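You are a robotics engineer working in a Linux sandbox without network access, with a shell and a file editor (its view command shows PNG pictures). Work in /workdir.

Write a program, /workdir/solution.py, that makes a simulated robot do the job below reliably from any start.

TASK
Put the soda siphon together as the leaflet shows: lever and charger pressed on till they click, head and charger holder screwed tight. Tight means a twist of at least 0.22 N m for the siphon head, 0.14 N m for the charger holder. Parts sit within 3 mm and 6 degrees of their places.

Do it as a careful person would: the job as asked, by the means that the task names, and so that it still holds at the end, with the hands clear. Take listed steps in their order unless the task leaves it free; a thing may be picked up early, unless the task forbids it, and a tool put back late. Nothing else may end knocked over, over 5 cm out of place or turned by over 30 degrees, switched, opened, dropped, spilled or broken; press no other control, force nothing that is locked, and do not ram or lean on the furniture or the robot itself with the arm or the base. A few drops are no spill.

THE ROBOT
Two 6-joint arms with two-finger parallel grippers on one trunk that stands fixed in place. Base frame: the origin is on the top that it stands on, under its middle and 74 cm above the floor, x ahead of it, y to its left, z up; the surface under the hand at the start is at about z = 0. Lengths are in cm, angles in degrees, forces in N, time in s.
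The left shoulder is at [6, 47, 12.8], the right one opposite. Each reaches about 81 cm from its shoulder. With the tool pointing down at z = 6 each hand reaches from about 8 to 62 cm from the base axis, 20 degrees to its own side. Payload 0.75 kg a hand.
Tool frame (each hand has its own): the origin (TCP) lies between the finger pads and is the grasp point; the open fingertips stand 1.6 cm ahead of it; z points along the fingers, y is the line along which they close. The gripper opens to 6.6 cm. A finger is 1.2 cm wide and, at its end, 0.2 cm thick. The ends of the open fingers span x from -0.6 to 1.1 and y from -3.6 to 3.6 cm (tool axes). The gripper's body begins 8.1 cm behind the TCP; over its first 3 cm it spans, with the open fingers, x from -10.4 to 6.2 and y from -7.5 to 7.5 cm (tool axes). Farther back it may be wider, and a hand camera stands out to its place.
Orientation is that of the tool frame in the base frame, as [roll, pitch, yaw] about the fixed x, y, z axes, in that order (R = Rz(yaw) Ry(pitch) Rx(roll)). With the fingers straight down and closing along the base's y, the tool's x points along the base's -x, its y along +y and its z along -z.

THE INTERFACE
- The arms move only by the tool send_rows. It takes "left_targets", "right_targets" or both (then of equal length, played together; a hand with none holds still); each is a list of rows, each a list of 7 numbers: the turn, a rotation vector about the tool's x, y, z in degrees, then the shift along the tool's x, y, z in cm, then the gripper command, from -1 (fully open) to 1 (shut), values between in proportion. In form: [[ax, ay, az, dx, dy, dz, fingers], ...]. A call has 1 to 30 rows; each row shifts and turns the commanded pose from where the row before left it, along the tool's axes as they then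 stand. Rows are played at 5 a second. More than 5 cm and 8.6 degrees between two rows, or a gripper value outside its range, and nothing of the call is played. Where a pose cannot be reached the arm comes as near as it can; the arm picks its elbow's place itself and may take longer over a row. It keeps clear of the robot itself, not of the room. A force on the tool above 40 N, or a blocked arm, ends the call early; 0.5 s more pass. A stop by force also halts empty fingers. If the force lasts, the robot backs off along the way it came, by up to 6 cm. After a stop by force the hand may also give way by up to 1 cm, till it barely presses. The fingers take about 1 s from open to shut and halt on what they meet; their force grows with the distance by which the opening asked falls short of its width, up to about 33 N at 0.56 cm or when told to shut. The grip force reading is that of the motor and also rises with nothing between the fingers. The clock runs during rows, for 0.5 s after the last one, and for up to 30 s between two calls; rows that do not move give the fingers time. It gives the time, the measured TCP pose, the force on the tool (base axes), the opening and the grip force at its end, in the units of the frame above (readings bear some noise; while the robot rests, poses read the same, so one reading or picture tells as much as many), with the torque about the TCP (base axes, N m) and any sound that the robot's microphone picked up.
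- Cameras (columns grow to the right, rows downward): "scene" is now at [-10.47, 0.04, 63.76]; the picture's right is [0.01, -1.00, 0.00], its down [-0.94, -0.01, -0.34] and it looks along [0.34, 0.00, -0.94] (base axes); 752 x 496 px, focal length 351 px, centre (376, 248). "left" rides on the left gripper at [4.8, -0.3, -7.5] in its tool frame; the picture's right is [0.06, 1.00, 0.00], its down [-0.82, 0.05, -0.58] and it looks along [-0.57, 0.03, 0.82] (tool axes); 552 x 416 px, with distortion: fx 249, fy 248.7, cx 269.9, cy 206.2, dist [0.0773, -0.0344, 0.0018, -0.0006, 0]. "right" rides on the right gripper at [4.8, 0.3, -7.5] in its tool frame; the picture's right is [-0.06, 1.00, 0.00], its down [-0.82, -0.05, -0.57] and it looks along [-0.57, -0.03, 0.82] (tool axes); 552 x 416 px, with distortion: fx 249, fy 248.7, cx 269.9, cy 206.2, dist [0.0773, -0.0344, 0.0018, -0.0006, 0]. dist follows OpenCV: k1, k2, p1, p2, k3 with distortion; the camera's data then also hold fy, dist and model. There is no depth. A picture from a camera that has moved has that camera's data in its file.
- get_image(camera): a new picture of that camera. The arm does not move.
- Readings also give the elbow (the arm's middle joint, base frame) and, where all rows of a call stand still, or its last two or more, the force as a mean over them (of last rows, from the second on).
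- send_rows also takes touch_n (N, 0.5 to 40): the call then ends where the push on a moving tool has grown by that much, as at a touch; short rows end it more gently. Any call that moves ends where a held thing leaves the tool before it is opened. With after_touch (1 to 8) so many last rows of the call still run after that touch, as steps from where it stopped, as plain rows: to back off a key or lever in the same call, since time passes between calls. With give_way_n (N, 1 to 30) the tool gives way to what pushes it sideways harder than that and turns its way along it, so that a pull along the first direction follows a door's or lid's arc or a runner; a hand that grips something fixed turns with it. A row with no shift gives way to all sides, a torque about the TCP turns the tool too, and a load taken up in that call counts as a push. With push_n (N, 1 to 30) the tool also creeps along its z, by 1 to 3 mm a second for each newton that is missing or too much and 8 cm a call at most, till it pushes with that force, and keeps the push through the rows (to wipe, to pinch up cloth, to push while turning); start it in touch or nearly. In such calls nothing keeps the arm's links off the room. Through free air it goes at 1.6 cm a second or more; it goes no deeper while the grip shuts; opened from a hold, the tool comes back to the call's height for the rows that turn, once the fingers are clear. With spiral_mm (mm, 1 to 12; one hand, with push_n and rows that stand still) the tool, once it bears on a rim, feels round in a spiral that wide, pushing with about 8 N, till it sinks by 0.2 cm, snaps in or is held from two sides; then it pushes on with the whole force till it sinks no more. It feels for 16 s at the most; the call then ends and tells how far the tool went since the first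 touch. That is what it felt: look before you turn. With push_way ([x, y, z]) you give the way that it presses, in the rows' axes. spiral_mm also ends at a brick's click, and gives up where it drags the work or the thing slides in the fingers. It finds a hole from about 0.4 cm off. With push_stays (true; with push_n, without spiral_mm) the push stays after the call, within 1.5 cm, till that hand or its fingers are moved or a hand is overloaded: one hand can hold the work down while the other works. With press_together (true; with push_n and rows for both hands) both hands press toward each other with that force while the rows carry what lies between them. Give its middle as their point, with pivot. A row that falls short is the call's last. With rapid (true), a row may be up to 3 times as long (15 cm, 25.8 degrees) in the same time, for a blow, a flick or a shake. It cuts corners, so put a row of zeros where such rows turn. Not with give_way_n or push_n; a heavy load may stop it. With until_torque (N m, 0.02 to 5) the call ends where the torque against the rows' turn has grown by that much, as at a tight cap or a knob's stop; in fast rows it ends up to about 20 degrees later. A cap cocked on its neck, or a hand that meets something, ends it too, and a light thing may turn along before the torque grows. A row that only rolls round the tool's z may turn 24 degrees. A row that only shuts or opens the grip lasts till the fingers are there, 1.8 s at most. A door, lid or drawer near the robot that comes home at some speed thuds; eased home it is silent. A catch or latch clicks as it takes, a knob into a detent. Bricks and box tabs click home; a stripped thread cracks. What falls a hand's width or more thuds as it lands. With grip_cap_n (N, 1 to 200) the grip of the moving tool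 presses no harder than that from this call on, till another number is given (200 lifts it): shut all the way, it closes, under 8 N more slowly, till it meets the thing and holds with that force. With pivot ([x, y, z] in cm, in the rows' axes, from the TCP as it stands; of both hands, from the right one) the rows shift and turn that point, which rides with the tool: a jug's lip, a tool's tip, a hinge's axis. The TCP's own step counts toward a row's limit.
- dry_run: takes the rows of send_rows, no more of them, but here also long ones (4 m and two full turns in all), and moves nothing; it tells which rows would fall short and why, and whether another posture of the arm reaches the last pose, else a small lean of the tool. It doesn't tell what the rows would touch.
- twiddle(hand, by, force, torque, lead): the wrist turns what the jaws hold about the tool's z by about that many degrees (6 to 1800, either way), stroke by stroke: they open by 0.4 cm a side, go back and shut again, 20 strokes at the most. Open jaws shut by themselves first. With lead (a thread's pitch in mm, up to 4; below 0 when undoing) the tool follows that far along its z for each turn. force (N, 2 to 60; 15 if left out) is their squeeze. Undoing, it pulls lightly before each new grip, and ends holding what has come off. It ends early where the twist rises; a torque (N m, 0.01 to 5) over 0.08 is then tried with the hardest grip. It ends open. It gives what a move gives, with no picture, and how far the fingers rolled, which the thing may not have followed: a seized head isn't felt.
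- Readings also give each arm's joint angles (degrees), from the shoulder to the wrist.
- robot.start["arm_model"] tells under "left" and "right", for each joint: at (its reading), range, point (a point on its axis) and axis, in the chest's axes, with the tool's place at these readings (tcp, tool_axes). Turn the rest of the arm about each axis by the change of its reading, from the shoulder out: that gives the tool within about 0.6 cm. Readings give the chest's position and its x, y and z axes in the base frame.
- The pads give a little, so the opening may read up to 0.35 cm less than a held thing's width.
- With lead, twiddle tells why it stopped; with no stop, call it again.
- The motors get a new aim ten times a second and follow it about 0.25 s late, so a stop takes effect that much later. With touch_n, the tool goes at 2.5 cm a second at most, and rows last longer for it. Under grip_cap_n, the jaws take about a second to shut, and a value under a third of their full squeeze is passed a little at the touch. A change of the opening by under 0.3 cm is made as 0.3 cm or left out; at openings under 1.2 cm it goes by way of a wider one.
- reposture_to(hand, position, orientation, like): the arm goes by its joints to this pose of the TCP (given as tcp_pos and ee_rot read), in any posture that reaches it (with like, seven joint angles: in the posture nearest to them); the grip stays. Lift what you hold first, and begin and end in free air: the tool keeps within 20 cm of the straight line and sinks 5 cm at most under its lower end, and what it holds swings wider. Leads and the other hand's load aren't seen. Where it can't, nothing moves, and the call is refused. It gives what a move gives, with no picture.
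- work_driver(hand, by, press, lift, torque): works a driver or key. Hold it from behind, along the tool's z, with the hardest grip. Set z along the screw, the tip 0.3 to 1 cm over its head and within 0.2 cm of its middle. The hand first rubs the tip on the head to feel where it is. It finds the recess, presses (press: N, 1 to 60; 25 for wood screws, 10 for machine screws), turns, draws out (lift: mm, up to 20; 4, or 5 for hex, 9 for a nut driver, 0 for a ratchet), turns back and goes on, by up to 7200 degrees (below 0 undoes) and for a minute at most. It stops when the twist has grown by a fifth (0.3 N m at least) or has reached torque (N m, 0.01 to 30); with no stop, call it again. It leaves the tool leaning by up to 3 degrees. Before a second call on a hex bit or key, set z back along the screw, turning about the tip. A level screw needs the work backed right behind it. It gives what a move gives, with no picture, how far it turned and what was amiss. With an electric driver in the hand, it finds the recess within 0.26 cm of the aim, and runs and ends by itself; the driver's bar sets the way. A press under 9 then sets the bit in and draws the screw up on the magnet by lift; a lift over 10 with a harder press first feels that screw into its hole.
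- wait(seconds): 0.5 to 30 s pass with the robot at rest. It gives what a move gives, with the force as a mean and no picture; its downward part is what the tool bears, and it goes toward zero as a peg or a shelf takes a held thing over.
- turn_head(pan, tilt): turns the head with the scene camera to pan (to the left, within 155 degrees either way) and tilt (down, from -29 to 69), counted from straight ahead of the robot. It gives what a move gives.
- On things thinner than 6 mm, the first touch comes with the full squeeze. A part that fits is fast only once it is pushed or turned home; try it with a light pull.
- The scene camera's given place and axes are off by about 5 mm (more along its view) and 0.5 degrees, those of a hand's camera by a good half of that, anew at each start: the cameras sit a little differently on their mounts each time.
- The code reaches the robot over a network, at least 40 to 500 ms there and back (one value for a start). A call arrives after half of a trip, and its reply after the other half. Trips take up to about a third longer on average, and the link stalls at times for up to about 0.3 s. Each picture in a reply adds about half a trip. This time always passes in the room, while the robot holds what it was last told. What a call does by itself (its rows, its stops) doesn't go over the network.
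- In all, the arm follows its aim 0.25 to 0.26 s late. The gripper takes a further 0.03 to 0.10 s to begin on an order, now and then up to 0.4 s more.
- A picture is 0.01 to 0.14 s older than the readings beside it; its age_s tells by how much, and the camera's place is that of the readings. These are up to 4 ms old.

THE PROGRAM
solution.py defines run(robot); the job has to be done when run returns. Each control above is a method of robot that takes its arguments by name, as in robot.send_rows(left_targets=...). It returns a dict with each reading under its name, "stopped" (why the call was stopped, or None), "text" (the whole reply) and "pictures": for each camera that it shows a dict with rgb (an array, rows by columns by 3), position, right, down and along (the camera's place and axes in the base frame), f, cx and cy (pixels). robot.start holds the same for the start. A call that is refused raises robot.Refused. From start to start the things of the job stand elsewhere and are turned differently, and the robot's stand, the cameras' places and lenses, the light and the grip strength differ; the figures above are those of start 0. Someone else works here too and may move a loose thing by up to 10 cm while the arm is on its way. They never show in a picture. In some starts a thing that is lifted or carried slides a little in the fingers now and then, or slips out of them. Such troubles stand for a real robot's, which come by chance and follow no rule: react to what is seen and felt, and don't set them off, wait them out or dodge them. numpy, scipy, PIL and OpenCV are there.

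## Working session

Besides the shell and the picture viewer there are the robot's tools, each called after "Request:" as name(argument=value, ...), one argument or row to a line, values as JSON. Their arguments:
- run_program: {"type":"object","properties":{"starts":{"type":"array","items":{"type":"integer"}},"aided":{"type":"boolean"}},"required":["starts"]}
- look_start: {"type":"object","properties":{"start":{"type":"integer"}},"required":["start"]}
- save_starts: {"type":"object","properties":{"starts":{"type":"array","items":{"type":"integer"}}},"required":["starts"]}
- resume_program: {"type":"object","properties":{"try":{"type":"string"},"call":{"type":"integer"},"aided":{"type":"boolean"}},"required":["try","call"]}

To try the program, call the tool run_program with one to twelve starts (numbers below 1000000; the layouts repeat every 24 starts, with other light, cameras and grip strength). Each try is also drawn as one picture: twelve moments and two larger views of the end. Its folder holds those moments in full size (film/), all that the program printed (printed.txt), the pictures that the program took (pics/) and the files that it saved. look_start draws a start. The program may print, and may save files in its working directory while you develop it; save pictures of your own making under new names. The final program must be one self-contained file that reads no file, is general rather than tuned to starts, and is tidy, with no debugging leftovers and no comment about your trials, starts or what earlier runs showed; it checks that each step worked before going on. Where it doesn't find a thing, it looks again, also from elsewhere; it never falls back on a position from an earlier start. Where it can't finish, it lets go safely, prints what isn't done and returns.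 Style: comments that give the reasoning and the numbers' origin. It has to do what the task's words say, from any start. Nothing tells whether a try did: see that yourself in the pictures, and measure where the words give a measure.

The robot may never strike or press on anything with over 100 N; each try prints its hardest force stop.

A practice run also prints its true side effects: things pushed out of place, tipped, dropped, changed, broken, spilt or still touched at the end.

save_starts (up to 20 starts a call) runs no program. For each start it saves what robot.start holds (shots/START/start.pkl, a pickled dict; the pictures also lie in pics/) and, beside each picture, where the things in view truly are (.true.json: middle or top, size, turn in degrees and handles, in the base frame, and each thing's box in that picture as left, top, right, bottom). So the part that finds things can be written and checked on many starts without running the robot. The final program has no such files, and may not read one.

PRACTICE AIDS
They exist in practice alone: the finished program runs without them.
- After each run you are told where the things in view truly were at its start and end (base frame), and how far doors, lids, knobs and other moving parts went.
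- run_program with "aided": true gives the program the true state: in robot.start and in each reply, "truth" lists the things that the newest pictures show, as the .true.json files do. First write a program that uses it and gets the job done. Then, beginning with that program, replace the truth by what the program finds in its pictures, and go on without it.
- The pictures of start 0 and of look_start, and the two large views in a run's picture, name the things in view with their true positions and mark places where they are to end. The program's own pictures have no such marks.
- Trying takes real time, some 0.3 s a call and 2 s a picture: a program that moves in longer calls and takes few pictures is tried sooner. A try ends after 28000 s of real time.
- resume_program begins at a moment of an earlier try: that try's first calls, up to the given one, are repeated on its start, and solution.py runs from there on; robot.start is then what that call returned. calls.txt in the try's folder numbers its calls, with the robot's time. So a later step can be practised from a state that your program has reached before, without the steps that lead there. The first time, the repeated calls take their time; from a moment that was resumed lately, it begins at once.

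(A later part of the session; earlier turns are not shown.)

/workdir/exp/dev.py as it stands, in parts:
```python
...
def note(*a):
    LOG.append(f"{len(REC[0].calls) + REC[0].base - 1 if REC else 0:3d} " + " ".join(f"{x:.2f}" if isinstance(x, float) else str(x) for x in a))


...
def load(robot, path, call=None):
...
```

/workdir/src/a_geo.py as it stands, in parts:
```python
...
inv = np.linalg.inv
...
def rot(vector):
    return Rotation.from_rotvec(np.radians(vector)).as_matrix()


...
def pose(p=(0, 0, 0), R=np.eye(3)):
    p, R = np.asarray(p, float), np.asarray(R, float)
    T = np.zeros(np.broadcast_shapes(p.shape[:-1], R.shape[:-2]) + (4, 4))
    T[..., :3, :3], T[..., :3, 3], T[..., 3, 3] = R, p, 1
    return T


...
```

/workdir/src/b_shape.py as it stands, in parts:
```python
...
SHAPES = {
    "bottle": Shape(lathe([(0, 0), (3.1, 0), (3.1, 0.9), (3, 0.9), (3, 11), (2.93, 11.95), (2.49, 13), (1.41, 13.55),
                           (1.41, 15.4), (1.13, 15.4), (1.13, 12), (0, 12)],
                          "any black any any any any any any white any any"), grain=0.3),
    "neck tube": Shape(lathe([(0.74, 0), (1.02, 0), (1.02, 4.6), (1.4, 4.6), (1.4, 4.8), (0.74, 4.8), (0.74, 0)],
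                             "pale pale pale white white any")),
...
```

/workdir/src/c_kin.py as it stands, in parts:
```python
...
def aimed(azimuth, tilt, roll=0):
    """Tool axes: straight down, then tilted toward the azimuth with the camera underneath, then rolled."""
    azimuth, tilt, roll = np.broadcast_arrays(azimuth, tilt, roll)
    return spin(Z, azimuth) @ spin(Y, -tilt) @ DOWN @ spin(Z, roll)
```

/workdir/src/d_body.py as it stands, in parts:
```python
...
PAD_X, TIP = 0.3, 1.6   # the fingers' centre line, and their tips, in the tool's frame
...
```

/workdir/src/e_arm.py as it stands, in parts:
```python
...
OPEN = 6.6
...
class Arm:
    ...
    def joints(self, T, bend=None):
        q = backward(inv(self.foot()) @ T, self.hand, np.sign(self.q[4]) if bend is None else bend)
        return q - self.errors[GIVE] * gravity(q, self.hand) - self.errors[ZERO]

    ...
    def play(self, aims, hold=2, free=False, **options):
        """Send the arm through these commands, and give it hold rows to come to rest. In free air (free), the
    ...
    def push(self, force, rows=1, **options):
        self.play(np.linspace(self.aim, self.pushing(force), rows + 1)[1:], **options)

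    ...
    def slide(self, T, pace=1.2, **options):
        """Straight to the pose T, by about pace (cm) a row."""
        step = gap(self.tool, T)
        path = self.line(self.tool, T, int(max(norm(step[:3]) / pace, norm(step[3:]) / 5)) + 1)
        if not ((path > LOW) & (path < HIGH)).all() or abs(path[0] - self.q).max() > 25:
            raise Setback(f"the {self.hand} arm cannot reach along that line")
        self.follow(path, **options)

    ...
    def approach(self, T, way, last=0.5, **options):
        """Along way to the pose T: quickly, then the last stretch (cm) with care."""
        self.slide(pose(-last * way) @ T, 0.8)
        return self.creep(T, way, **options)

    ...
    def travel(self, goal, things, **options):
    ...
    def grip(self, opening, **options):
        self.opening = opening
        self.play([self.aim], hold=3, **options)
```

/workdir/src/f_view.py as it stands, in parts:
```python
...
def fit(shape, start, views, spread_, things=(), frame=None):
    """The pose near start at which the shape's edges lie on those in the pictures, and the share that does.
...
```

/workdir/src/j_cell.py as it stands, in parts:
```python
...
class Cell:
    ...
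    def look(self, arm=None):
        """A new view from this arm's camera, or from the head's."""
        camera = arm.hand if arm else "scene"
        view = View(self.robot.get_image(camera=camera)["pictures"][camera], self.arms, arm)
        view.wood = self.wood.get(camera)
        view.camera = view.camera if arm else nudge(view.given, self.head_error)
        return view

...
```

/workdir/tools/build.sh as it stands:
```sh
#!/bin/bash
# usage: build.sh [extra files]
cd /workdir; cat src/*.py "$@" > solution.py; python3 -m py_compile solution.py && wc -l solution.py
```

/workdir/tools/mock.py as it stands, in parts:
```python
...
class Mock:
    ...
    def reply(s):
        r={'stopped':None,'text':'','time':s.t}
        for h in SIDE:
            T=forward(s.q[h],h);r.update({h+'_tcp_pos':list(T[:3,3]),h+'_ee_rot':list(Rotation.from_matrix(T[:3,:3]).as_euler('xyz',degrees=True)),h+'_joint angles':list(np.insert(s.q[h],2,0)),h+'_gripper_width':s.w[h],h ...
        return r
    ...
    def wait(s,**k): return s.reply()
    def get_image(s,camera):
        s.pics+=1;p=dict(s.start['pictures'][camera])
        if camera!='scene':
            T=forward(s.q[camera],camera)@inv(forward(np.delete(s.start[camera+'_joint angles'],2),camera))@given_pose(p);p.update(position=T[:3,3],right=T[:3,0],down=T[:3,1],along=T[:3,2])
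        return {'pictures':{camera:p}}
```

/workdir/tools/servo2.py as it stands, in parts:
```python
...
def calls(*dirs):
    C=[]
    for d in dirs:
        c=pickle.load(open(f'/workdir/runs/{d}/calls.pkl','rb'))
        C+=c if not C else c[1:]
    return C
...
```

```bash
cd /workdir && d=$(ls runs | tail -1); echo $d; cat runs/$d/log.txt | cut -c1-230 | head -90; cp runs/$d/shown0.png view/a.png
```

```text
030_start5
566 top [0.4 0.4 0.4 0.5 0.5 0.5 0.5 0.5 0.5 0.5 0.5 0.5 0.5 0.5 0.4 0.4 0.4 0.4 0.4 0.4 0.4 0.4 0.5 0.5 0.7 0.9 1.1 1.6 inf inf inf 1.8 1.2 0.9 0.6 0.4] [  68.35   15.47   58.43   -4.49  105.21 -149.86]
574 head 0.60 [-0.06 -0.07  0.04  0.   -0.   -0.29]
574 holder 0.43 [-0.1  -0.12 -0.03  0.    0.1  -0.  ] [23.34 -8.66 18.4 ] [ 0. -0.  1.]
576    creep [-0.11  0.08 -0.55] 0.00 [-0.07  0.07 -0.02] -1.02
577    creep [ 0.01 -0.   -0.35] 0.00 [-0.14  0.06 -0.1 ] -2.22
578    creep [ 0.02  0.03 -0.03] 0.00 [ 0.    0.02 -0.13] -1.20
578 SAVE around
579 gripped [23.3  -8.69 24.34] q6 -149.8 F [3.5, 8.9, 1.0] T [0.11, 0.07, 0.03] w 2.55 None
581 turned [23.32 -8.72 24.32] q6 -120.1 F [-1.2, -4.1, 5.1] T [0.29, 0.11, 0.12] w 2.55 None
582 turned [23.32 -8.71 24.31] q6 -90.0 F [1.1, -0.1, 8.0] T [0.09, 0.18, 0.08] w 2.55 None
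583 turned [23.32 -8.7  24.3 ] q6 -60.0 F [-0.5, -1.9, 8.1] T [0.11, 0.22, 0.08] w 2.55 None
584 turned [23.33 -8.7  24.29] q6 -30.1 F [-2.9, -10.5, 0.3] T [0.39, 0.11, 0.13] w 2.55 None
585 turned [23.33 -8.69 24.27] q6 -0.2 F [0.7, 2.0, 10.7] T [-0.08, 0.35, 0.07] w 2.55 None
586 turned [23.32 -8.7  24.26] q6 29.9 F [1.5, 2.0, 10.8] T [-0.11, 0.24, 0.07] w 2.55 None
587 turned [23.33 -8.7  24.25] q6 60.1 F [-1.2, -5.1, 4.6] T [0.25, 0.15, 0.08] w 2.55 None
588 turned [23.33 -8.7  24.23] q6 89.9 F [0.6, 1.1, 10.5] T [-0.03, 0.22, 0.08] w 2.55 None
589 turned [23.33 -8.7  24.22] q6 119.8 F [-2.1, -5.8, 5.3] T [0.14, 0.12, 0.09] w 2.55 None
590 turned [23.31 -8.69 24.19] q6 149.8 F [2.6, 6.2, 14.7] T [-0.23, 0.33, 0.04] w 2.55 None
591 TRUTH [('holder', [23.0, -8.6, 21.9], [18.4, 25.4], -122.0, 0)]
596 gripped [23.32 -8.7  24.27] q6 -149.9 F [3.6, 9.8, 6.0] T [-0.33, 0.14, -0.06] w 2.55 None
598 turned [23.33 -8.73 24.26] q6 -120.3 F [-1.0, -3.1, 7.8] T [0.12, 0.1, 0.11] w 2.55 None
599 turned [23.33 -8.73 24.25] q6 -90.0 F [0.4, -1.0, 8.8] T [0.2, 0.22, 0.1] w 2.55 None
600 turned [23.3  -8.73 24.25] q6 -60.3 F [-2.3, -8.0, 1.2] T [0.39, 0.05, 0.08] w 2.55 None
601 turned [23.3  -8.73 24.24] q6 -30.1 F [-2.5, -6.5, 2.5] T [0.39, 0.05, 0.08] w 2.55 None
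602 turned [23.29 -8.72 24.23] q6 -0.4 F [-2.0, -2.9, 6.9] T [0.06, 0.1, 0.05] w 2.55 None
603 turned [23.29 -8.71 24.22] q6 29.7 F [-1.9, -6.3, 2.8] T [0.45, 0.0, 0.1] w 2.55 None
604 turned [23.28 -8.7  24.18] q6 59.8 F [-3.8, -7.2, 4.7] T [0.13, 0.0, 0.06] w 2.55 None
605 turned [23.27 -8.68 24.17] q6 89.8 F [-1.9, -3.3, 5.8] T [0.25, -0.03, 0.09] w 2.52 None
606 turned [23.28 -8.67 24.15] q6 119.7 F [-1.9, -4.2, 5.6] T [0.31, -0.01, 0.1] w 2.52 None
607 turned [23.28 -8.66 24.14] q6 149.8 F [-0.5, -0.4, 8.0] T [0.03, 0.14, 0.04] w 2.52 None
608 TRUTH [('holder', [23.0, -8.6, 21.8], [18.3, 25.3], -63.0, 0)]
613 gripped [23.32 -8.67 24.18] q6 -149.9 F [0.9, 1.7, 0.2] T [-0.21, 0.01, 0.0] w 2.52 None
615 turned [23.34 -8.67 24.16] q6 -120.0 F [3.9, 7.4, 17.1] T [-0.18, 0.38, 0.09] w 2.52 None
616 turned [23.34 -8.68 24.15] q6 -90.1 F [1.9, 4.1, 15.6] T [-0.13, 0.31, 0.04] w 2.52 None
617 turned [23.34 -8.69 24.15] q6 -60.1 F [-0.1, -1.8, 7.7] T [0.16, 0.09, 0.06] w 2.52 None
618 turned [23.33 -8.69 24.13] q6 -30.0 F [-1.2, -5.0, 5.9] T [0.2, 0.09, 0.04] w 2.52 None
619 turned [23.32 -8.69 24.12] q6 0.1 F [2.2, 2.1, 11.7] T [0.17, 0.16, 0.07] w 2.52 None
620 turned [23.31 -8.68 24.11] q6 29.8 F [-4.1, -9.4, 1.7] T [0.52, -0.03, 0.08] w 2.52 None
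621 turned [23.28 -8.68 24.11] q6 59.9 F [0.5, -0.7, 8.3] T [0.26, 0.08, 0.04] w 2.52 None
622 turned [23.29 -8.66 24.09] q6 90.0 F [-3.3, -10.7, 0.1] T [0.58, -0.12, 0.09] w 2.52 None
623 turned [23.3  -8.65 24.08] q6 119.7 F [-2.5, -6.2, 1.5] T [0.41, -0.16, 0.07] w 2.52 None
624 turned [23.31 -8.65 24.06] q6 149.8 F [-0.3, -2.4, 5.8] T [0.14, -0.04, 0.08] w 2.52 None
625 TRUTH [('holder', [23.0, -8.6, 21.6], [18.1, 25.1], -6.0, 0)]
630 gripped [23.33 -8.66 24.16] q6 -150.2 F [-0.3, -1.3, 0.8] T [-0.12, -0.03, -0.01] w 2.52 None
632 turned [23.36 -8.67 24.15] q6 -120.5 F [-3.0, -7.4, 3.4] T [0.44, 0.03, 0.08] w 2.52 None
633 turned [23.37 -8.68 24.13] q6 -90.4 F [0.0, -1.3, 11.6] T [-0.01, 0.21, 0.07] w 2.52 None
634 turned [23.36 -8.69 24.12] q6 -60.3 F [0.8, 1.8, 13.2] T [0.21, 0.13, 0.07] w 2.52 None
635 turned [23.36 -8.7  24.11] q6 -30.5 F [-1.4, -0.7, 10.5] T [0.16, 0.02, 0.09] w 2.52 None
636 turned [23.34 -8.69 24.11] q6 -0.3 F [-3.0, -5.6, 3.1] T [0.43, -0.16, 0.05] w 2.52 None
637 turned [23.3  -8.7  24.09] q6 28.9 F [-4.7, -11.4, 2.1] T [0.43, -0.1, 0.2] w 2.52 None
638 TEXT ['stopped in row 6 (right hand): the torque grew by the amount asked; the commanded pose is now the measured one'] ['truth']
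638 turned [23.25 -8.76 24.09] q6 46.5 F [-2.0, -4.7, 0.2] T [0.25, -0.01, -0.12] w 2.52 stopped in row 6 (right hand): the torque grew by the amount asked; the commanded pose is now the measured one
639 TRUTH [('holder', [22.9, -8.6, 21.6], [18.1, 25.1], 158.0, 1)]
639 SAVE snug
640 aim 47.1 q6 46.60 0.16 left -0.08
641 aim 48.1 q6 46.81 0.26 left -0.22
642 aim 49.1 q6 47.62 0.34 left -0.23
643 aim 50.1 q6 48.42 0.38 left -0.23
644 aim 51.1 q6 49.32 0.40 left -0.24
645 aim 52.1 q6 50.51 0.40 left -0.24
646 aim 53.1 q6 51.22 0.36 left -0.26
647 aim 54.1 q6 52.18 0.37 left -0.27
648 aim 55.1 q6 53.02 0.43 left -0.28
649 TRUTH [('bottle', [20.7, -6.0, 7.8], [0.0, 15.6], 162.0, 1), ('n head', [19.9, -7.9, 17.1], [14.3, 19.9], -58.0, 1), ('holder', [22.8, -8.7, 21.6], [18.1, 25.1], 152.0, 1)]
```

View /workdir/view/a.png

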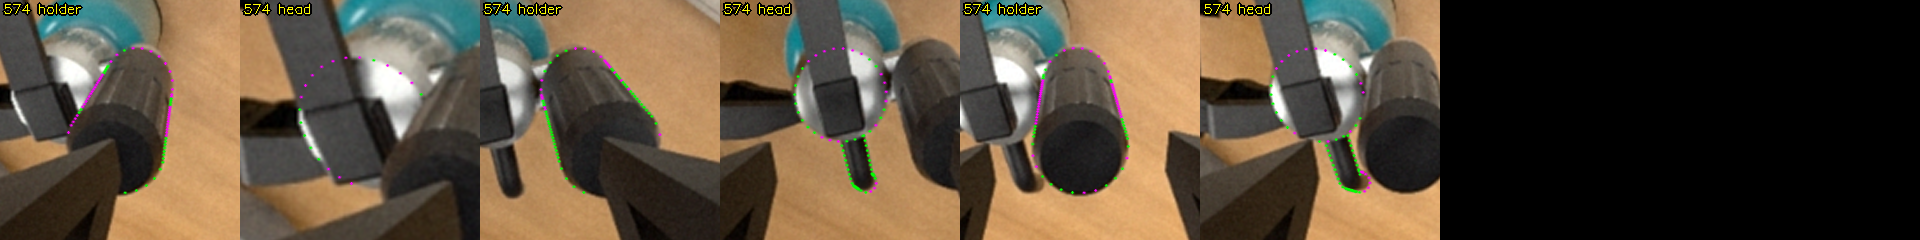

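```bash
cd /workdir && ls runs | tail -16; for d in 017 018 019 020 021; do echo == $d; head -3 runs/${d}_start5/calls.txt | tail -1; tail -1 runs/${d}_start5/calls.txt; done; cat runs/017_start5/log.txt | tail -14 | cut -c1-200; for d in 018 019 020; do echo == $d; cat runs/${d}_start5/log.txt | cut -c1-160 | head -45; done
```

```text
015_start5
016_start5
017_start5
018_start5
019_start5
020_start5
021_start5
022_start5
023_start5
024_start5
025_start5
026_start5
027_start5
028_start5
029_start5
030_start5
== 017
3 7.4 s send_rows
322 651.7 s send_rows
== 018
3 7.4 s send_rows
356 697.7 s get_image
== 019
3 7.4 s send_rows
336 670.5 s get_image
== 020
3 7.4 s send_rows
358 713.5 s get_image
== 021
3 7.4 s send_rows
361 719.0 s get_image
303 turned 150 [17.49  2.94 17.36] q6 137.9 F [-1.7, -16.5, 3.0] T [0.25, 0.16, 0.13] w 3.94 None
304 turned 180 [17.36  2.94 17.35] q6 167.9 F [-2.4, -20.8, 0.1] T [0.48, 0.07, 0.09] w 3.91 None
310 seen 0.82 [-0.06 -0.    0.01 -0.04  0.31 -2.52] [17.37  3.19 14.24] [0.01 0.   1.  ] 131.14
312    creep [ 0.03  0.03 -0.89] 0.10 [-0.26  0.   -0.1 ]
313    creep [ 0.02 -0.02 -0.89] 0.28 [-0.44  0.03 -0.09]
314    creep [ 0.03  0.01 -0.57] 0.12 [-0.3   0.   -0.08]
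315    creep [ 0.04  0.02 -0.14] 0.00 [-0.19 -0.02 -0.01]
316    creep [0.05 0.02 0.04] 0.00 [-0.15 -0.03 -0.01]
317 gripped [17.35  3.15 17.52] q6 -9.7 F [4.5, 22.4, 4.2] T [-0.24, 0.1, 0.0] w 3.94 None
319 turned 30 [17.41  3.11 17.5 ] q6 19.7 F [-1.6, -7.7, 5.6] T [0.24, -0.29, 0.11] w 3.94 None
320 turned 60 [17.42  3.09 17.48] q6 49.7 F [0.0, -0.6, 9.9] T [0.01, 0.17, 0.1] w 3.94 None
321 turned 90 [17.43  3.07 17.46] q6 80.0 F [0.0, 4.4, 11.5] T [-0.15, 0.19, 0.11] w 3.94 None
322 turned 120 [17.42  3.06 17.45] q6 96.5 F [2.2, 18.9, 11.5] T [-0.33, 0.15, -0.44] w 3.98 stopped in row 5 (right hand): the torque grew by the amount asked; the commanded pose is now the measured 
322 SAVE tight
== 018
322 aim 83.6 q6 83.12 0.09 left -0.01 [159.0, 84.3, 107.8]
323 aim 86.6 q6 86.03 0.13 left 0.00 [158.9, 84.3, 107.8]
324 aim 89.6 q6 88.71 0.14 left -0.09 [159.2, 84.3, 108.1]
325 aim 90.6 q6 89.82 0.24 left -0.07 [159.1, 84.3, 108.0]
326 aim 91.6 q6 90.32 0.21 left -0.17 [159.2, 84.3, 108.0]
327 aim 92.6 q6 91.52 0.31 left -0.17 [159.2, 84.3, 108.1]
328 aim 93.6 q6 91.92 0.37 left -0.25 [159.5, 84.3, 108.4]
329 aim 94.6 q6 92.82 0.39 left -0.25 [159.7, 84.3, 108.5]
330 aim 95.6 q6 93.82 0.40 left -0.21 [159.3, 84.3, 108.1]
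331 aim 96.6 q6 94.73 0.50 left -0.32 [159.3, 84.3, 108.1]
332 aim 97.6 q6 95.32 0.53 left -0.36 [159.3, 84.3, 108.1]
333 aim 98.6 q6 96.22 0.56 left -0.33 [159.3, 84.3, 108.1]
334 aim 99.6 q6 97.03 0.63 left -0.35 [159.2, 84.3, 108.0]
335 aim 100.6 q6 97.94 0.61 left -0.38 [159.1, 84.3, 107.8]
336 aim 101.6 q6 98.90 0.68 left -0.40 [159.1, 84.3, 107.8]
337 aim 102.6 q6 99.69 0.71 left -0.51 [159.1, 84.3, 107.8]
338 aim 103.6 q6 100.70 0.68 left -0.45 [159.1, 84.3, 107.8]
339 aim 104.6 q6 101.62 0.67 left -0.45 [159.1, 84.3, 107.8]
340 aim 105.6 q6 103.02 0.57 left -0.40 [158.7, 84.3, 107.3]
341 aim 106.6 q6 103.53 0.74 left -0.50 [158.9, 84.3, 107.6]
342 aim 107.6 q6 104.12 0.75 left -0.60 [158.8, 84.3, 107.5]
343 aim 108.6 q6 105.31 0.79 left -0.59 [158.9, 84.3, 107.5]
344 aim 109.6 q6 106.21 0.80 left -0.54 [158.8, 84.3, 107.4]
345 aim 110.6 q6 107.53 0.73 left -0.49 [158.4, 84.3, 107.0]
346 aim 111.6 q6 108.51 0.78 left -0.59 [158.3, 84.3, 106.9]
347 aim 112.6 q6 109.35 0.78 left -0.58 [158.0, 84.3, 106.6]
348 aim 113.6 q6 110.72 0.64 left -0.42 [157.6, 84.3, 106.1]
349 aim 114.6 q6 111.79 0.69 left -0.57 [157.3, 84.3, 105.8]
350 aim 115.6 q6 112.23 0.72 left -0.60 [157.3, 84.3, 105.8]
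351 aim 116.6 q6 115.31 0.22 left -0.19 [157.3, 84.3, 105.9]
352 aim 117.6 q6 116.11 0.19 left -0.25 [157.4, 84.3, 106.0]
353 aim 118.6 q6 117.21 0.28 left -0.24 [157.0, 84.3, 105.6]
354 aim 119.6 q6 117.74 0.35 left -0.26 [157.0, 84.3, 105.5]
355 aim 120.6 q6 118.51 0.43 left -0.28 [156.6, 84.3, 105.1]
== 019
336 head 0.77 [17.44  3.15 14.17] 25.57
336 Traceback (most recent call last):
  File "solution.py", line 1512, in run
    main(robot)
    ~~~~^^^^^^^
  File "solution.py", line 1568, in main
    note("plan", name, cost, start, ld[:3, 2])
                                    ~~^^^^^^^
TypeError: 'NoneType' object is not subscriptable

== 020
336 lifted [17.36  3.09 18.44] q6 95.3 F [-3.5, -19.1, -11.3] T [0.31, -0.02, 0.01] w 3.94 None
337 moved [20.74 -5.94 18.17] q6 154.3 F [5.9, 19.0, -0.2] T [-0.29, 0.11, 0.01] w 3.94 None
338    creep [-0.01  0.05 -0.84] 0.00 [-0.36  0.13  0.35] -5.14
339    creep [-0.03  0.03 -0.62] 0.00 [-0.49  0.21  0.33] -5.20
340    creep [-0.02  0.02 -0.58] 0.13 [-0.59  0.22  0.43] -5.22
341    creep [ 0.03  0.04 -0.36] 0.08 [-0.55  0.27  0.45] -4.97
342    creep [ 0.05 -0.07 -0.33] 0.23 [-0.86  0.38  0.48] -2.64
343    creep [ 0.07 -0.03 -0.35] 0.41 [-1.21  0.48  0.49] -0.74
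344    creep [ 0.06 -0.05 -0.34] 0.58 [-1.32  0.45  0.51] -1.99
345    creep [ 0.06 -0.08 -0.33] 0.74 [-1.69  0.54  0.53] 2.20
345 down [20.86 -5.89 17.47] q6 154.7 F [4.2, 15.4, 7.4] T [-0.44, 0.23, -0.05] w 3.94 None
349 head 0.76 [21.03 -5.72 14.18] -40.80
350 hold left 1.26 290.00 90.00 9.50 [ 77.12  24.91 134.48   7.43 -64.6   -4.65] 25
351 at [ 77.29  24.51 134.61   7.22 -64.95  -4.28] [ 77.12  24.91 134.48   7.43 -64.6   -4.65]
352 flank 0.26 [-0.16 -0.1  -0.    0.   -0.   -0.  ]
354 flank 0.19 [ 0.23  0.02 -0.    0.   -0.    0.  ]
356 held 6.09 32.70 [-0.09  0.02 -0.31  0.56 -0.15 -0.23]
356 plan lever 2.22 [ 96.44 -25.51 147.29  -4.16  65.03   0.46] [ 0.13 -0.   -0.99]
358 confirm lever 0.00 [0. 0. 0. 0. 0. 0.]
358 Traceback (most recent call last):
  File "solution.py", line 1512, in run
    main(robot)
    ~~~~^^^^^^^
  File "solution.py", line 1585, in main
    job.take(name, arm, ld, start)
    ~~~~~~~~^^^^^^^^^^^^^^^^^^^^^^
  File "solution.py", line 1297, in take
    raise Setback(f"the {name} is not where it was")
<run_path>.Setback: the lever is not where it was
```

```bash
cd /workdir && cat > exp/m8.py <<'E'


def yaws(job):
    t = job.robot.get_image(camera="right").get("truth", [])
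    t = t.get("things", t) if isinstance(t, dict) else t
    return [(o["name"][-4:], o.get("yaw"), o.get("tilt")) for o in t if o["name"][-4:] in ("head", "ttle")]


def main(robot):
    job = load(robot, "/workdir/runs/017_start5/state_tight.pkl", 321)
    left, arm = job.arms
    left.opening = arm.opening = 0
    def go(d):
        arm.play([arm.aim + [0, 0, 0, 0, 0, d]])
        note(f"aim {arm.aim[5]:.1f} q6 {arm.q[5]:.2f}", arm.reply["right_torque"][2], "left", left.reply["left_torque"][2], arm.reply["right_force"], yaws(job))
        return arm.reply["right_torque"][2]
    for k in range(20):
        if go(3 if k < 2 else 2) > 0.5:
            break
    note("back")
    for k in range(10):
        go(-2)
    note("again")
    for k in range(18):
        if go(2) > 0.7:
            break
    note("back")
    for k in range(14):
        go(-2)
E
tools/build.sh exp/dev.py exp/h.py exp/m8.py
```

```text
1649 solution.py
```

Request:
resume_program(
  try="017_start5",
  call=321,
  aided=true,
)

```text
start 5: the program ran to its end; ended at 730 s after 90 calls; force stops 0; side effects: siphon bottle is still touched; siphon head is still touched; picture: runs/031_start5/film.png
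truly, at the start (base frame, cm): soda siphon bottle middle [16.9, 3.2, 7.7], turned -120.0 degrees; neck tube middle [3.2, 24.8, 2.4], turned 27.0 degrees; dip tube middle [14.2, 25.0, 8.2], turned -98.0 degrees; gasket middle [3.6, 19.0, 0.4], turned -81.0 degrees; siphon head middle [12.6, -17.3, 2.8], turned -172.0 degrees; siphon lever middle [4.9, -31.0, 0.9], turned 4.0 degrees; soda charger middle [8.3, -7.4, 0.9], turned 52.0 degrees; charger holder middle [-2.5, -22.6, 1.4], turned 94.0 degrees; leaflet middle [38.1, -4.0, 13.3], turned -87.0 degrees; drying block middle [14.2, 25.0, 1.5], turned -98.0 degrees; leaflet middle [60.1, 1.0, 13.3], turned 90.0 degrees
truly, at the end (base frame, cm): soda siphon bottle middle [16.8, 3.1, 7.7], turned -123.0 degrees; siphon head middle [19.1, 2.6, 17.0], turned 44.0 degrees; siphon lever middle [4.9, -31.0, 0.9], turned 4.0 degrees; soda charger middle [8.3, -7.4, 0.9], turned 52.0 degrees; charger holder middle [-2.5, -22.6, 1.4], turned 94.0 degrees; leaflet middle [38.1, -4.0, 13.3], turned -87.0 degrees; drying block middle [14.2, 25.0, 1.5], turned -98.0 degrees; leaflet middle [60.1, 1.0, 13.3], turned 90.0 degrees
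```

```bash
cd /workdir && d=$(ls runs | tail -1); echo $d; cat runs/$d/log.txt | cut -c1-230 | head -90
```

```text
031_start5
323 aim 83.4 q6 83.12 0.09 left -0.01 [1.0, 0.4, 9.8] [('ttle', -122.0, 0), ('head', 39.0, 0)]
325 aim 86.4 q6 86.13 0.10 left 0.01 [1.5, 8.2, 13.5] [('ttle', -122.0, 0), ('head', 36.0, 0)]
327 aim 88.4 q6 87.52 0.15 left -0.05 [0.5, -2.1, 7.4] [('ttle', -122.0, 0), ('head', 34.0, 0)]
329 aim 90.4 q6 89.62 0.23 left -0.08 [1.6, 4.4, 11.6] [('ttle', -122.0, 0), ('head', 32.0, 0)]
331 aim 92.4 q6 91.12 0.27 left -0.17 [-1.0, -12.3, 2.3] [('ttle', -122.0, 0), ('head', 31.0, 0)]
333 aim 94.4 q6 92.81 0.35 left -0.25 [1.4, 0.8, 11.0] [('ttle', -122.0, 0), ('head', 29.0, 0)]
335 aim 96.4 q6 94.72 0.48 left -0.34 [-1.7, -17.2, 0.7] [('ttle', -122.0, 0), ('head', 27.0, 0)]
337 aim 98.4 q6 96.12 0.58 left -0.41 [0.6, -2.6, 9.0] [('ttle', -122.0, 0), ('head', 26.0, 0)]
337 back
339 aim 96.4 q6 96.22 0.08 left -0.10 [0.4, -2.3, 9.9] [('ttle', -122.0, 0), ('head', 26.0, 0)]
341 aim 94.4 q6 95.34 -0.30 left 0.20 [0.7, 9.8, 15.9] [('ttle', -122.0, 0), ('head', 26.0, 0)]
343 aim 92.4 q6 93.91 -0.39 left 0.19 [2.6, 16.3, 18.2] [('ttle', -122.0, 0), ('head', 26.0, 0)]
345 aim 90.4 q6 91.71 -0.35 left 0.20 [2.1, 14.7, 17.0] [('ttle', -122.0, 0), ('head', 28.0, 0)]
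347 aim 88.4 q6 89.61 -0.30 left 0.16 [2.2, 8.4, 13.8] [('ttle', -122.0, 0), ('head', 30.0, 0)]
349 aim 86.4 q6 87.02 -0.17 left 0.14 [1.6, 4.7, 12.3] [('ttle', -122.0, 0), ('head', 33.0, 0)]
351 aim 84.4 q6 85.09 -0.16 left 0.09 [2.4, 12.5, 15.5] [('ttle', -122.0, 0), ('head', 35.0, 0)]
353 aim 82.4 q6 82.69 -0.05 left 0.00 [-0.4, -5.6, 5.1] [('ttle', -122.0, 0), ('head', 37.0, 0)]
355 aim 80.4 q6 81.03 -0.12 left 0.05 [2.2, 7.8, 13.0] [('ttle', -122.0, 0), ('head', 39.0, 0)]
357 aim 78.4 q6 78.93 -0.13 left 0.11 [2.4, 12.6, 16.4] [('ttle', -122.0, 0), ('head', 41.0, 0)]
357 again
359 aim 80.4 q6 80.14 0.12 left -0.02 [-0.4, -7.6, 5.1] [('ttle', -122.0, 0), ('head', 40.0, 0)]
361 aim 82.4 q6 81.84 0.15 left -0.05 [-0.4, -10.5, 2.2] [('ttle', -122.0, 0), ('head', 38.0, 0)]
363 aim 84.4 q6 83.99 0.17 left -0.12 [-1.9, -15.5, 1.2] [('ttle', -122.0, 0), ('head', 36.0, 0)]
365 aim 86.4 q6 85.70 0.06 left -0.04 [4.7, 17.7, 17.9] [('ttle', -122.0, 0), ('head', 34.0, 0)]
367 aim 88.4 q6 87.74 0.12 left -0.07 [4.8, 17.3, 19.0] [('ttle', -122.0, 0), ('head', 32.0, 0)]
369 aim 90.4 q6 89.44 0.32 left -0.14 [-0.8, -12.7, 1.3] [('ttle', -122.0, 0), ('head', 31.0, 0)]
371 aim 92.4 q6 91.10 0.33 left -0.19 [-2.0, -14.0, -0.2] [('ttle', -122.0, 0), ('head', 29.0, 0)]
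373 aim 94.4 q6 92.80 0.34 left -0.27 [4.1, 15.8, 17.7] [('ttle', -122.0, 0), ('head', 28.0, 0)]
375 aim 96.4 q6 94.60 0.50 left -0.31 [3.1, 13.3, 16.7] [('ttle', -122.0, 0), ('head', 27.0, 0)]
377 aim 98.4 q6 96.10 0.54 left -0.36 [2.3, 3.1, 10.1] [('ttle', -122.0, 0), ('head', 26.0, 0)]
379 aim 100.4 q6 98.01 0.59 left -0.37 [-2.4, -16.0, 0.6] [('ttle', -123.0, 0), ('head', 24.0, 0)]
381 aim 102.4 q6 99.71 0.67 left -0.47 [-3.1, -15.4, 0.7] [('ttle', -123.0, 0), ('head', 23.0, 0)]
383 aim 104.4 q6 101.43 0.79 left -0.55 [-1.8, -16.8, -0.8] [('ttle', -123.0, 0), ('head', 23.0, 0)]
383 back
385 aim 102.4 q6 101.59 0.23 left -0.21 [2.0, 7.5, 14.6] [('ttle', -123.0, 0), ('head', 22.0, 0)]
387 aim 100.4 q6 101.41 -0.23 left 0.10 [-3.8, -17.7, 0.4] [('ttle', -123.0, 0), ('head', 23.0, 0)]
389 aim 98.4 q6 100.10 -0.46 left 0.31 [-1.6, -4.3, 7.5] [('ttle', -123.0, 0), ('head', 23.0, 0)]
391 aim 96.4 q6 98.72 -0.60 left 0.37 [-0.9, -1.4, 8.5] [('ttle', -123.0, 0), ('head', 23.0, 0)]
393 aim 94.4 q6 96.43 -0.46 left 0.34 [-0.7, 2.1, 10.7] [('ttle', -123.0, 0), ('head', 25.0, 0)]
395 aim 92.4 q6 93.49 -0.32 left 0.18 [0.0, 1.2, 10.1] [('ttle', -123.0, 0), ('head', 28.0, 0)]
397 aim 90.4 q6 91.29 -0.17 left 0.16 [-1.8, -3.4, 7.6] [('ttle', -123.0, 0), ('head', 30.0, 0)]
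399 aim 88.4 q6 89.00 -0.18 left 0.24 [2.4, 15.7, 19.3] [('ttle', -123.0, 0), ('head', 33.0, 0)]
401 aim 86.4 q6 86.81 -0.10 left 0.12 [2.1, 11.2, 13.5] [('ttle', -123.0, 0), ('head', 35.0, 0)]
403 aim 84.4 q6 84.61 -0.04 left 0.07 [-1.2, -11.1, 5.2] [('ttle', -123.0, 0), ('head', 37.0, 0)]
405 aim 82.4 q6 83.01 -0.06 left 0.05 [-1.4, -9.8, 4.5] [('ttle', -123.0, 0), ('head', 39.0, 0)]
407 aim 80.4 q6 80.73 -0.07 left 0.01 [-2.8, -17.3, -0.3] [('ttle', -123.0, 0), ('head', 41.0, 0)]
409 aim 78.4 q6 78.63 -0.15 left 0.16 [2.3, 15.1, 19.1] [('ttle', -123.0, 0), ('head', 43.0, 0)]
411 aim 76.4 q6 77.03 -0.07 left 0.03 [-1.6, -9.8, 4.8] [('ttle', -123.0, 0), ('head', 44.0, 0)]
```

```bash
cd /workdir && python3 - <<'E'
import pickle
for d,base in (('026',418),('027',453),('028',483),('029',516),('030',566)):
    C=pickle.load(open(f'runs/{d}_start5/calls.pkl','rb'));last=None
    for k,c in enumerate(C):
        r=c[2];t=r.get('truth',[]);t=t.get('things',t) if isinstance(t,dict) else t
        y=[(o['name'][-4:],o['yaw'],o['tilt']) for o in t if o['name'][-4:] in('head','ttle')]
        if c[0]=='get_image' and y!=last: print(d,base+k,y);last=y
        if d=='030' and 'left_torque' in r and (abs(r['left_torque'][2])>.2 or k>68): print('   ',base+k,'L',r['left_torque'],r['left_force'],'R',r['right_torque'],r['right_force'])
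E
```

```text
026 421 [('ttle', 165.0, 0), ('head', -46.0, 0)]
027 456 [('ttle', 165.0, 0), ('head', -46.0, 0)]
027 471 [('ttle', 165.0, 0), ('head', -45.0, 0)]
028 487 [('ttle', 165.0, 0), ('head', -45.0, 0)]
028 514 [('ttle', 164.0, 0), ('head', -45.0, 0)]
029 518 [('ttle', 164.0, 0), ('head', -45.0, 0)]
030 570 [('ttle', 164.0, 0), ('head', -45.0, 0)]
030 591 [('ttle', 164.0, 0), ('head', -46.0, 0)]
    635 L [0.02, 0.07, 0.05] [0.4, 0.4, 2.6] R [0.16, 0.02, 0.09] [-1.4, -0.7, 10.5]
    636 L [-0.08, 0.06, 0.04] [-0.1, 1.6, 2.9] R [0.43, -0.16, 0.05] [-3.0, -5.6, 3.1]
    637 L [-0.03, 0.06, -0.07] [0.0, 1.7, 2.3] R [0.43, -0.1, 0.2] [-4.7, -11.4, 2.1]
    638 L [0.53, 0.14, 0.02] [0.3, -0.1, 2.1] R [0.25, -0.01, -0.12] [-2.0, -4.7, 0.2]
030 639 [('ttle', 163.0, 1), ('head', -52.0, 1)]
    640 L [0.29, 0.1, -0.08] [0.1, 0.6, 2.3] R [0.41, -0.14, 0.16] [-2.7, -7.7, -1.7]
    641 L [0.31, 0.14, -0.22] [1.0, 0.3, 3.2] R [0.36, -0.08, 0.26] [-2.7, -7.9, -0.1]
    642 L [0.41, 0.17, -0.23] [0.0, 2.2, 2.5] R [-0.26, 0.04, 0.34] [0.8, 2.9, 5.5]
    643 L [0.39, 0.22, -0.23] [0.4, 1.4, 1.7] R [-0.25, 0.01, 0.38] [1.3, 3.8, 5.9]
    644 L [0.33, 0.23, -0.24] [0.7, 2.0, 2.3] R [-0.24, -0.03, 0.4] [1.5, 3.6, 6.1]
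    645 L [0.3, 0.23, -0.24] [0.3, 2.4, 2.6] R [-0.19, 0.01, 0.4] [0.7, 1.9, 4.3]
    646 L [0.26, 0.21, -0.26] [0.8, 0.4, 3.0] R [-0.22, 0.0, 0.36] [1.2, 2.7, 5.7]
    647 L [0.24, 0.21, -0.27] [2.0, 1.5, 1.6] R [-0.21, -0.05, 0.37] [-0.6, -0.8, 2.4]
    648 L [0.2, 0.21, -0.28] [-0.5, 2.3, 1.8] R [-0.14, -0.08, 0.43] [0.0, -1.6, 3.2]
030 649 [('ttle', 162.0, 1), ('head', -58.0, 1)]
```

```bash
cd /workdir && cat > exp/m8.py <<'E'


def yaws(job):
    t = job.robot.get_image(camera="right").get("truth", [])
    t = t.get("things", t) if isinstance(t, dict) else t
    return [(o["name"][-4:], o.get("yaw"), o.get("tilt")) for o in t if o["name"][-4:] in ("head", "ttle", "lder")]


def main(robot):
    job = load(robot, "/workdir/runs/030_start5/state_snug.pkl", 637)
    left, arm = job.arms
    left.opening = arm.opening = 0
    def go(d):
        arm.play([arm.aim + [0, 0, 0, 0, 0, d]])
        note(f"aim {arm.aim[5]:.1f} q6 {arm.q[5]:.2f}", arm.reply["right_torque"][2], "left", left.reply["left_torque"][2], arm.reply["right_force"], yaws(job))
        return arm.reply["right_torque"][2]
    for k in range(22):
        if go(3) > 0.75 or arm.reply.get("heard"):
            break
    note("back")
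    for k in range(8):
        go(-2)
E
tools/build.sh exp/dev.py exp/h.py exp/m8.py
```

```text
1642 solution.py
```

Request:
resume_program(
  try="030_start5",
  call=637,
  aided=true,
)

```text
start 5: the program ran to its end; ended at 1249 s after 60 calls; force stops 0; side effects: siphon bottle is still touched; siphon holder is still touched; picture: runs/032_start5/film.png
truly, at the start (base frame, cm): soda siphon bottle middle [16.9, 3.2, 7.7], turned -120.0 degrees; neck tube middle [3.2, 24.8, 2.4], turned 27.0 degrees; dip tube middle [14.2, 25.0, 8.2], turned -98.0 degrees; gasket middle [3.6, 19.0, 0.4], turned -81.0 degrees; siphon head middle [12.6, -17.3, 2.8], turned -172.0 degrees; siphon lever middle [4.9, -31.0, 0.9], turned 4.0 degrees; soda charger middle [8.3, -7.4, 0.9], turned 52.0 degrees; charger holder middle [-2.5, -22.6, 1.4], turned 94.0 degrees; leaflet middle [38.1, -4.0, 13.3], turned -87.0 degrees; drying block middle [14.2, 25.0, 1.5], turned -98.0 degrees; leaflet middle [60.1, 1.0, 13.3], turned 90.0 degrees
truly, at the end (base frame, cm): soda siphon bottle middle [21.0, -5.7, 7.8], turned 158.0 degrees; siphon head middle [20.2, -7.6, 17.2], turned -64.0 degrees; siphon lever middle [23.5, -4.6, 19.7], turned -64.0 degrees; charger holder middle [23.1, -8.6, 21.6], turned 152.0 degrees; leaflet middle [38.1, -4.0, 13.3], turned -87.0 degrees; drying block middle [14.2, 25.0, 1.5], turned -98.0 degrees
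```

```bash
cd /workdir; d=$(ls runs | tail -1); echo $d; cat runs/$d/log.txt | cut -c1-230 | head -90
```

```text
032_start5
639 aim 32.5 q6 31.62 0.26 left -0.10 [-4.0, -11.1, 1.7] [('ttle', 164.0, 0), ('head', -47.0, 0), ('lder', 172.0, 0)]
641 aim 35.5 q6 34.71 0.22 left -0.14 [-1.2, -1.5, 10.4] [('ttle', 164.0, 0), ('head', -48.0, 0), ('lder', 169.0, 0)]
643 aim 38.5 q6 37.92 0.26 left -0.09 [1.8, 3.0, 16.0] [('ttle', 164.0, 0), ('head', -48.0, 0), ('lder', 166.0, 0)]
645 aim 41.5 q6 40.52 0.29 left -0.15 [2.6, 4.5, 16.9] [('ttle', 164.0, 0), ('head', -48.0, 0), ('lder', 164.0, 0)]
647 aim 44.5 q6 43.52 0.28 left -0.16 [-2.9, -8.6, 4.9] [('ttle', 164.0, 0), ('head', -49.0, 0), ('lder', 161.0, 0)]
649 aim 47.5 q6 46.40 0.39 left -0.14 [-0.2, -3.0, 11.4] [('ttle', 163.0, 1), ('head', -51.0, 1), ('lder', 158.0, 1)]
651 aim 50.5 q6 49.10 0.39 left -0.20 [-3.4, -9.1, 4.9] [('ttle', 163.0, 1), ('head', -54.0, 1), ('lder', 156.0, 1)]
653 aim 53.5 q6 52.03 0.43 left -0.19 [-3.6, -6.1, 10.2] [('ttle', 162.0, 1), ('head', -56.0, 1), ('lder', 153.0, 1)]
655 aim 56.5 q6 54.89 0.47 left -0.29 [-0.8, -2.8, 11.8] [('ttle', 161.0, 1), ('head', -59.0, 1), ('lder', 150.0, 1)]
657 aim 59.5 q6 57.63 0.53 left -0.35 [-3.9, -7.3, 7.1] [('ttle', 160.0, 2), ('head', -61.0, 2), ('lder', 148.0, 2)]
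659 aim 62.5 q6 60.52 0.64 left -0.33 [-2.7, -6.1, 8.6] [('ttle', 159.0, 2), ('head', -63.0, 2), ('lder', 146.0, 2)]
661 aim 65.5 q6 63.50 0.59 left -0.33 [-0.6, 0.8, 13.8] [('ttle', 159.0, 2), ('head', -63.0, 2), ('lder', 146.0, 2)]
663 aim 68.5 q6 67.09 0.51 left -0.31 [-0.9, 1.5, 16.8] [('ttle', 159.0, 2), ('head', -64.0, 2), ('lder', 146.0, 2)]
665 aim 71.5 q6 69.74 0.51 left -0.26 [-2.5, -0.3, 14.8] [('ttle', 159.0, 2), ('head', -64.0, 2), ('lder', 145.0, 2)]
667 aim 74.5 q6 73.42 0.35 left -0.14 [-2.7, -1.3, 12.4] [('ttle', 159.0, 2), ('head', -64.0, 2), ('lder', 145.0, 2)]
669 aim 77.5 q6 76.50 0.45 left -0.21 [-4.2, -6.8, 5.7] [('ttle', 159.0, 2), ('head', -64.0, 2), ('lder', 145.0, 2)]
671 aim 80.5 q6 79.32 0.44 left -0.21 [-4.9, -6.7, 6.8] [('ttle', 159.0, 2), ('head', -64.0, 2), ('lder', 145.0, 2)]
673 aim 83.5 q6 82.33 0.43 left -0.29 [-6.0, -9.2, 4.3] [('ttle', 159.0, 2), ('head', -64.0, 2), ('lder', 145.0, 2)]
675 aim 86.5 q6 85.21 0.41 left -0.20 [-5.1, -2.7, 9.2] [('ttle', 159.0, 2), ('head', -64.0, 2), ('lder', 145.0, 2)]
677 aim 89.5 q6 88.50 0.30 left -0.17 [-6.2, -3.6, 10.0] [('ttle', 159.0, 2), ('head', -65.0, 2), ('lder', 145.0, 2)]
679 aim 92.5 q6 89.92 0.75 left -0.49 [-5.7, -6.4, 6.0] [('ttle', 159.0, 2), ('head', -65.0, 2), ('lder', 144.0, 2)]
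681 aim 95.5 q6 92.81 0.79 left -0.56 [-1.6, 2.8, 15.2] [('ttle', 158.0, 2), ('head', -67.0, 2), ('lder', 142.0, 2)]
681 back
683 aim 93.5 q6 93.11 0.24 left -0.16 [-0.9, 8.1, 18.0] [('ttle', 158.0, 2), ('head', -67.0, 2), ('lder', 142.0, 2)]
685 aim 91.5 q6 92.63 -0.19 left 0.15 [-8.9, -11.3, 1.3] [('ttle', 158.0, 2), ('head', -67.0, 2), ('lder', 142.0, 2)]
687 aim 89.5 q6 90.82 -0.28 left 0.23 [-7.4, -6.6, 5.1] [('ttle', 158.0, 2), ('head', -67.0, 2), ('lder', 144.0, 3)]
689 aim 87.5 q6 89.10 -0.26 left 0.26 [-5.1, -4.4, 6.7] [('ttle', 158.0, 2), ('head', -66.0, 2), ('lder', 145.0, 3)]
691 aim 85.5 q6 87.03 -0.31 left 0.27 [-1.9, 5.7, 15.8] [('ttle', 158.0, 2), ('head', -66.0, 2), ('lder', 147.0, 3)]
693 aim 83.5 q6 84.92 -0.24 left 0.30 [-4.9, -3.1, 7.7] [('ttle', 158.0, 2), ('head', -65.0, 2), ('lder', 149.0, 3)]
695 aim 81.5 q6 82.71 -0.16 left 0.24 [-2.9, -1.3, 9.4] [('ttle', 158.0, 2), ('head', -64.0, 2), ('lder', 151.0, 3)]
697 aim 79.5 q6 81.04 -0.25 left 0.29 [-6.1, -4.2, 6.6] [('ttle', 158.0, 2), ('head', -64.0, 2), ('lder', 152.0, 2)]
```

```bash
cd /workdir && cat > exp/m8.py <<'E'


def yaws(job):
    t = job.robot.get_image(camera="right").get("truth", [])
    t = t.get("things", t) if isinstance(t, dict) else t
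    return [(o["name"][-4:], o.get("yaw"), o.get("tilt")) for o in t if o["name"][-4:] in ("head", "ttle")]


def main(robot):
    job = load(robot, "/workdir/runs/017_start5/state_tight.pkl", 358)
    left, arm = job.arms
    left.opening, arm.opening = 0, 5.3
    job.fitted = ["head"]
    for n in ("neck tube", "dip tube", "gasket"):
        job.things.pop(n)
    T = job.things["head"] = pose((21.11, -6.13, 14.22), rot(-47.3 * Z))
    job.things["bottle"] = pose((21.11, -6.13, 0))
    tools = T @ pose((0, 0, 1.7), aimed(np.array([135.0, -45]), 0)) @ pose(-TIP * Z)
    k = abs(arm.joints(tools, 1)[:, 5]).argmin()
    arm.travel(arm.joints(pose(5 * Z) @ tools[k], 1), job.things)
    ld = inv(tools[k]) @ T
    T, share = fit(SHAPES["head"], T, [job.look(arm)], (0.15, 0.15, 0.1, 0.01, 0.01, 4))
    arm.approach(T @ inv(ld), -Z, 0.8)
    arm.grip(0, grip_cap_n=200)
    arm.push(-3 * Z)
    def go(d):
        arm.play([arm.aim + [0, 0, 0, 0, 0, d]])
        note(f"aim {arm.aim[5]:.1f} q6 {arm.q[5]:.2f}", arm.reply["right_torque"][2], "left", left.reply["left_torque"][2], arm.reply["right_force"], yaws(job))
        return arm.reply["right_torque"][2]
    for k in range(14):
        if go(1.5) > 0.55:
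            break
    go(-2)
    note("press")
    arm.push(-20 * Z, rows=6)
    robot.wait(seconds=20)
    arm.push(-3 * Z, rows=6)
    for k in range(14):
        if go(1.5) > 0.6:
            break
E
tools/build.sh exp/dev.py exp/h.py exp/m8.py
```

```text
1660 solution.py
```

Request:
resume_program(
  try="022_start5",
  call=358,
  aided=true,
)

```text
start 5: the program ran to its end; ended at 777 s after 35 calls; force stops 0; side effects: siphon bottle is still touched; siphon head is still touched; picture: runs/033_start5/film.png
truly, at the start (base frame, cm): soda siphon bottle middle [16.9, 3.2, 7.7], turned -120.0 degrees; neck tube middle [3.2, 24.8, 2.4], turned 27.0 degrees; dip tube middle [14.2, 25.0, 8.2], turned -98.0 degrees; gasket middle [3.6, 19.0, 0.4], turned -81.0 degrees; siphon head middle [12.6, -17.3, 2.8], turned -172.0 degrees; siphon lever middle [4.9, -31.0, 0.9], turned 4.0 degrees; soda charger middle [8.3, -7.4, 0.9], turned 52.0 degrees; charger holder middle [-2.5, -22.6, 1.4], turned 94.0 degrees; leaflet middle [38.1, -4.0, 13.3], turned -87.0 degrees; drying block middle [14.2, 25.0, 1.5], turned -98.0 degrees; leaflet middle [60.1, 1.0, 13.3], turned 90.0 degrees
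truly, at the end (base frame, cm): soda siphon bottle middle [20.7, -6.1, 7.7], turned 163.0 degrees; siphon head middle [19.7, -8.2, 17.0], turned -57.0 degrees; siphon lever middle [11.5, -29.8, 0.9], turned 5.0 degrees; soda charger middle [8.3, -7.4, 0.9], turned 52.0 degrees; charger holder middle [-2.5, -22.6, 1.4], turned 94.0 degrees; leaflet middle [38.1, -4.0, 13.3], turned -87.0 degrees; drying block middle [14.2, 25.0, 1.5], turned -98.0 degrees; leaflet middle [60.1, 1.0, 13.3], turned 90.0 degrees
```

```bash
cd /workdir; d=$(ls runs | tail -1); echo $d; cat runs/$d/log.txt | cut -c1-230 | head -90
```

```text
033_start5
362    creep [ 0.04 -0.02 -0.54] 0.00 [-0.03  0.23 -0.08] -1.02
363    creep [ 0.07  0.06 -0.32] 0.00 [ 0.02  0.21 -0.07] -0.79
364    creep [-0.03 -0.03 -0.32] 0.16 [-0.33  0.34 -0.01] -0.77
365    creep [-0.03  0.   -0.07] 0.09 [-0.36  0.35  0.01] -0.77
366    creep [0.02 0.1  0.1 ] 0.00 [-0.16  0.31 -0.04] -1.37
370 aim -18.0 q6 -19.19 0.18 left -0.12 [-0.4, -3.8, 9.0] [('ttle', 165.0, 1), ('head', -49.0, 1)]
372 aim -16.5 q6 -17.78 0.35 left -0.18 [0.9, -4.7, 6.8] [('ttle', 165.0, 1), ('head', -50.0, 1)]
374 aim -15.0 q6 -16.66 0.35 left -0.19 [0.0, -3.7, 8.8] [('ttle', 164.0, 1), ('head', -51.0, 1)]
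376 aim -13.5 q6 -15.49 0.41 left -0.24 [-1.4, -1.8, 8.7] [('ttle', 164.0, 1), ('head', -52.0, 1)]
378 aim -12.0 q6 -14.29 0.53 left -0.30 [0.5, -1.5, 8.4] [('ttle', 164.0, 1), ('head', -53.0, 1)]
380 aim -10.5 q6 -12.69 0.52 left -0.28 [1.0, 1.9, 11.3] [('ttle', 164.0, 1), ('head', -54.0, 1)]
382 aim -9.0 q6 -11.69 0.60 left -0.35 [1.8, 3.6, 11.1] [('ttle', 164.0, 1), ('head', -55.0, 1)]
384 aim -11.0 q6 -11.59 0.05 left -0.09 [1.5, 8.0, 13.9] [('ttle', 163.0, 1), ('head', -55.0, 1)]
384 press
389 aim -10.3 q6 -11.87 0.33 left -0.22 [1.7, 3.1, 11.8] [('ttle', 164.0, 0), ('head', -55.0, 0)]
391 aim -8.8 q6 -11.07 0.59 left -0.31 [0.3, -1.1, 8.7] [('ttle', 163.0, 1), ('head', -56.0, 1)]
393 aim -7.3 q6 -9.77 0.64 left -0.49 [-0.1, -2.1, 8.3] [('ttle', 163.0, 1), ('head', -57.0, 1)]
```

```bash
cd /workdir && cat > exp/m8.py <<'E'


def yaws(job):
    t = job.robot.get_image(camera="right").get("truth", [])
    t = t.get("things", t) if isinstance(t, dict) else t
    return [(o["name"][-4:], o.get("yaw"), o.get("tilt")) for o in t if o["name"][-4:] in ("head", "ttle")]


def main(robot):
    job = load(robot, "/workdir/runs/017_start5/state_tight.pkl", 321)
    left, arm = job.arms
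    left.opening = arm.opening = 0
    def go(d, look=False):
        arm.play([arm.aim + [0, 0, 0, 0, 0, d]])
        note(f"aim {arm.aim[5]:.1f} q6 {arm.q[5]:.2f}", arm.reply["right_torque"][2], "left", left.reply["left_torque"][2], yaws(job) if look else "")
        return arm.reply["right_torque"][2]
    def tighten(tag):
        note(tag, yaws(job))
        for k in range(14):
            if go(1.5) > 0.52:
                break
        go(-1.8, True)
    go(6)
    tighten("first")
    robot.wait(seconds=30); robot.wait(seconds=30)
    tighten("after a minute")
    arm.push(0 * Z); arm.grip(5.3); robot.wait(seconds=10); arm.grip(0)
    tighten("after letting go")
    left.grip(OPEN); robot.wait(seconds=5); left.grip(0)
    tighten("after left let go")
    left.grip(OPEN)
    T = arm.tool
    arm.slide(pose(2 * Z) @ T); robot.wait(seconds=10); arm.approach(pose(-0.2 * Z) @ T, -Z)
    left.grip(0)
    tighten("after lifting")
E
tools/build.sh exp/dev.py exp/h.py exp/m8.py
```

```text
1655 solution.py
```

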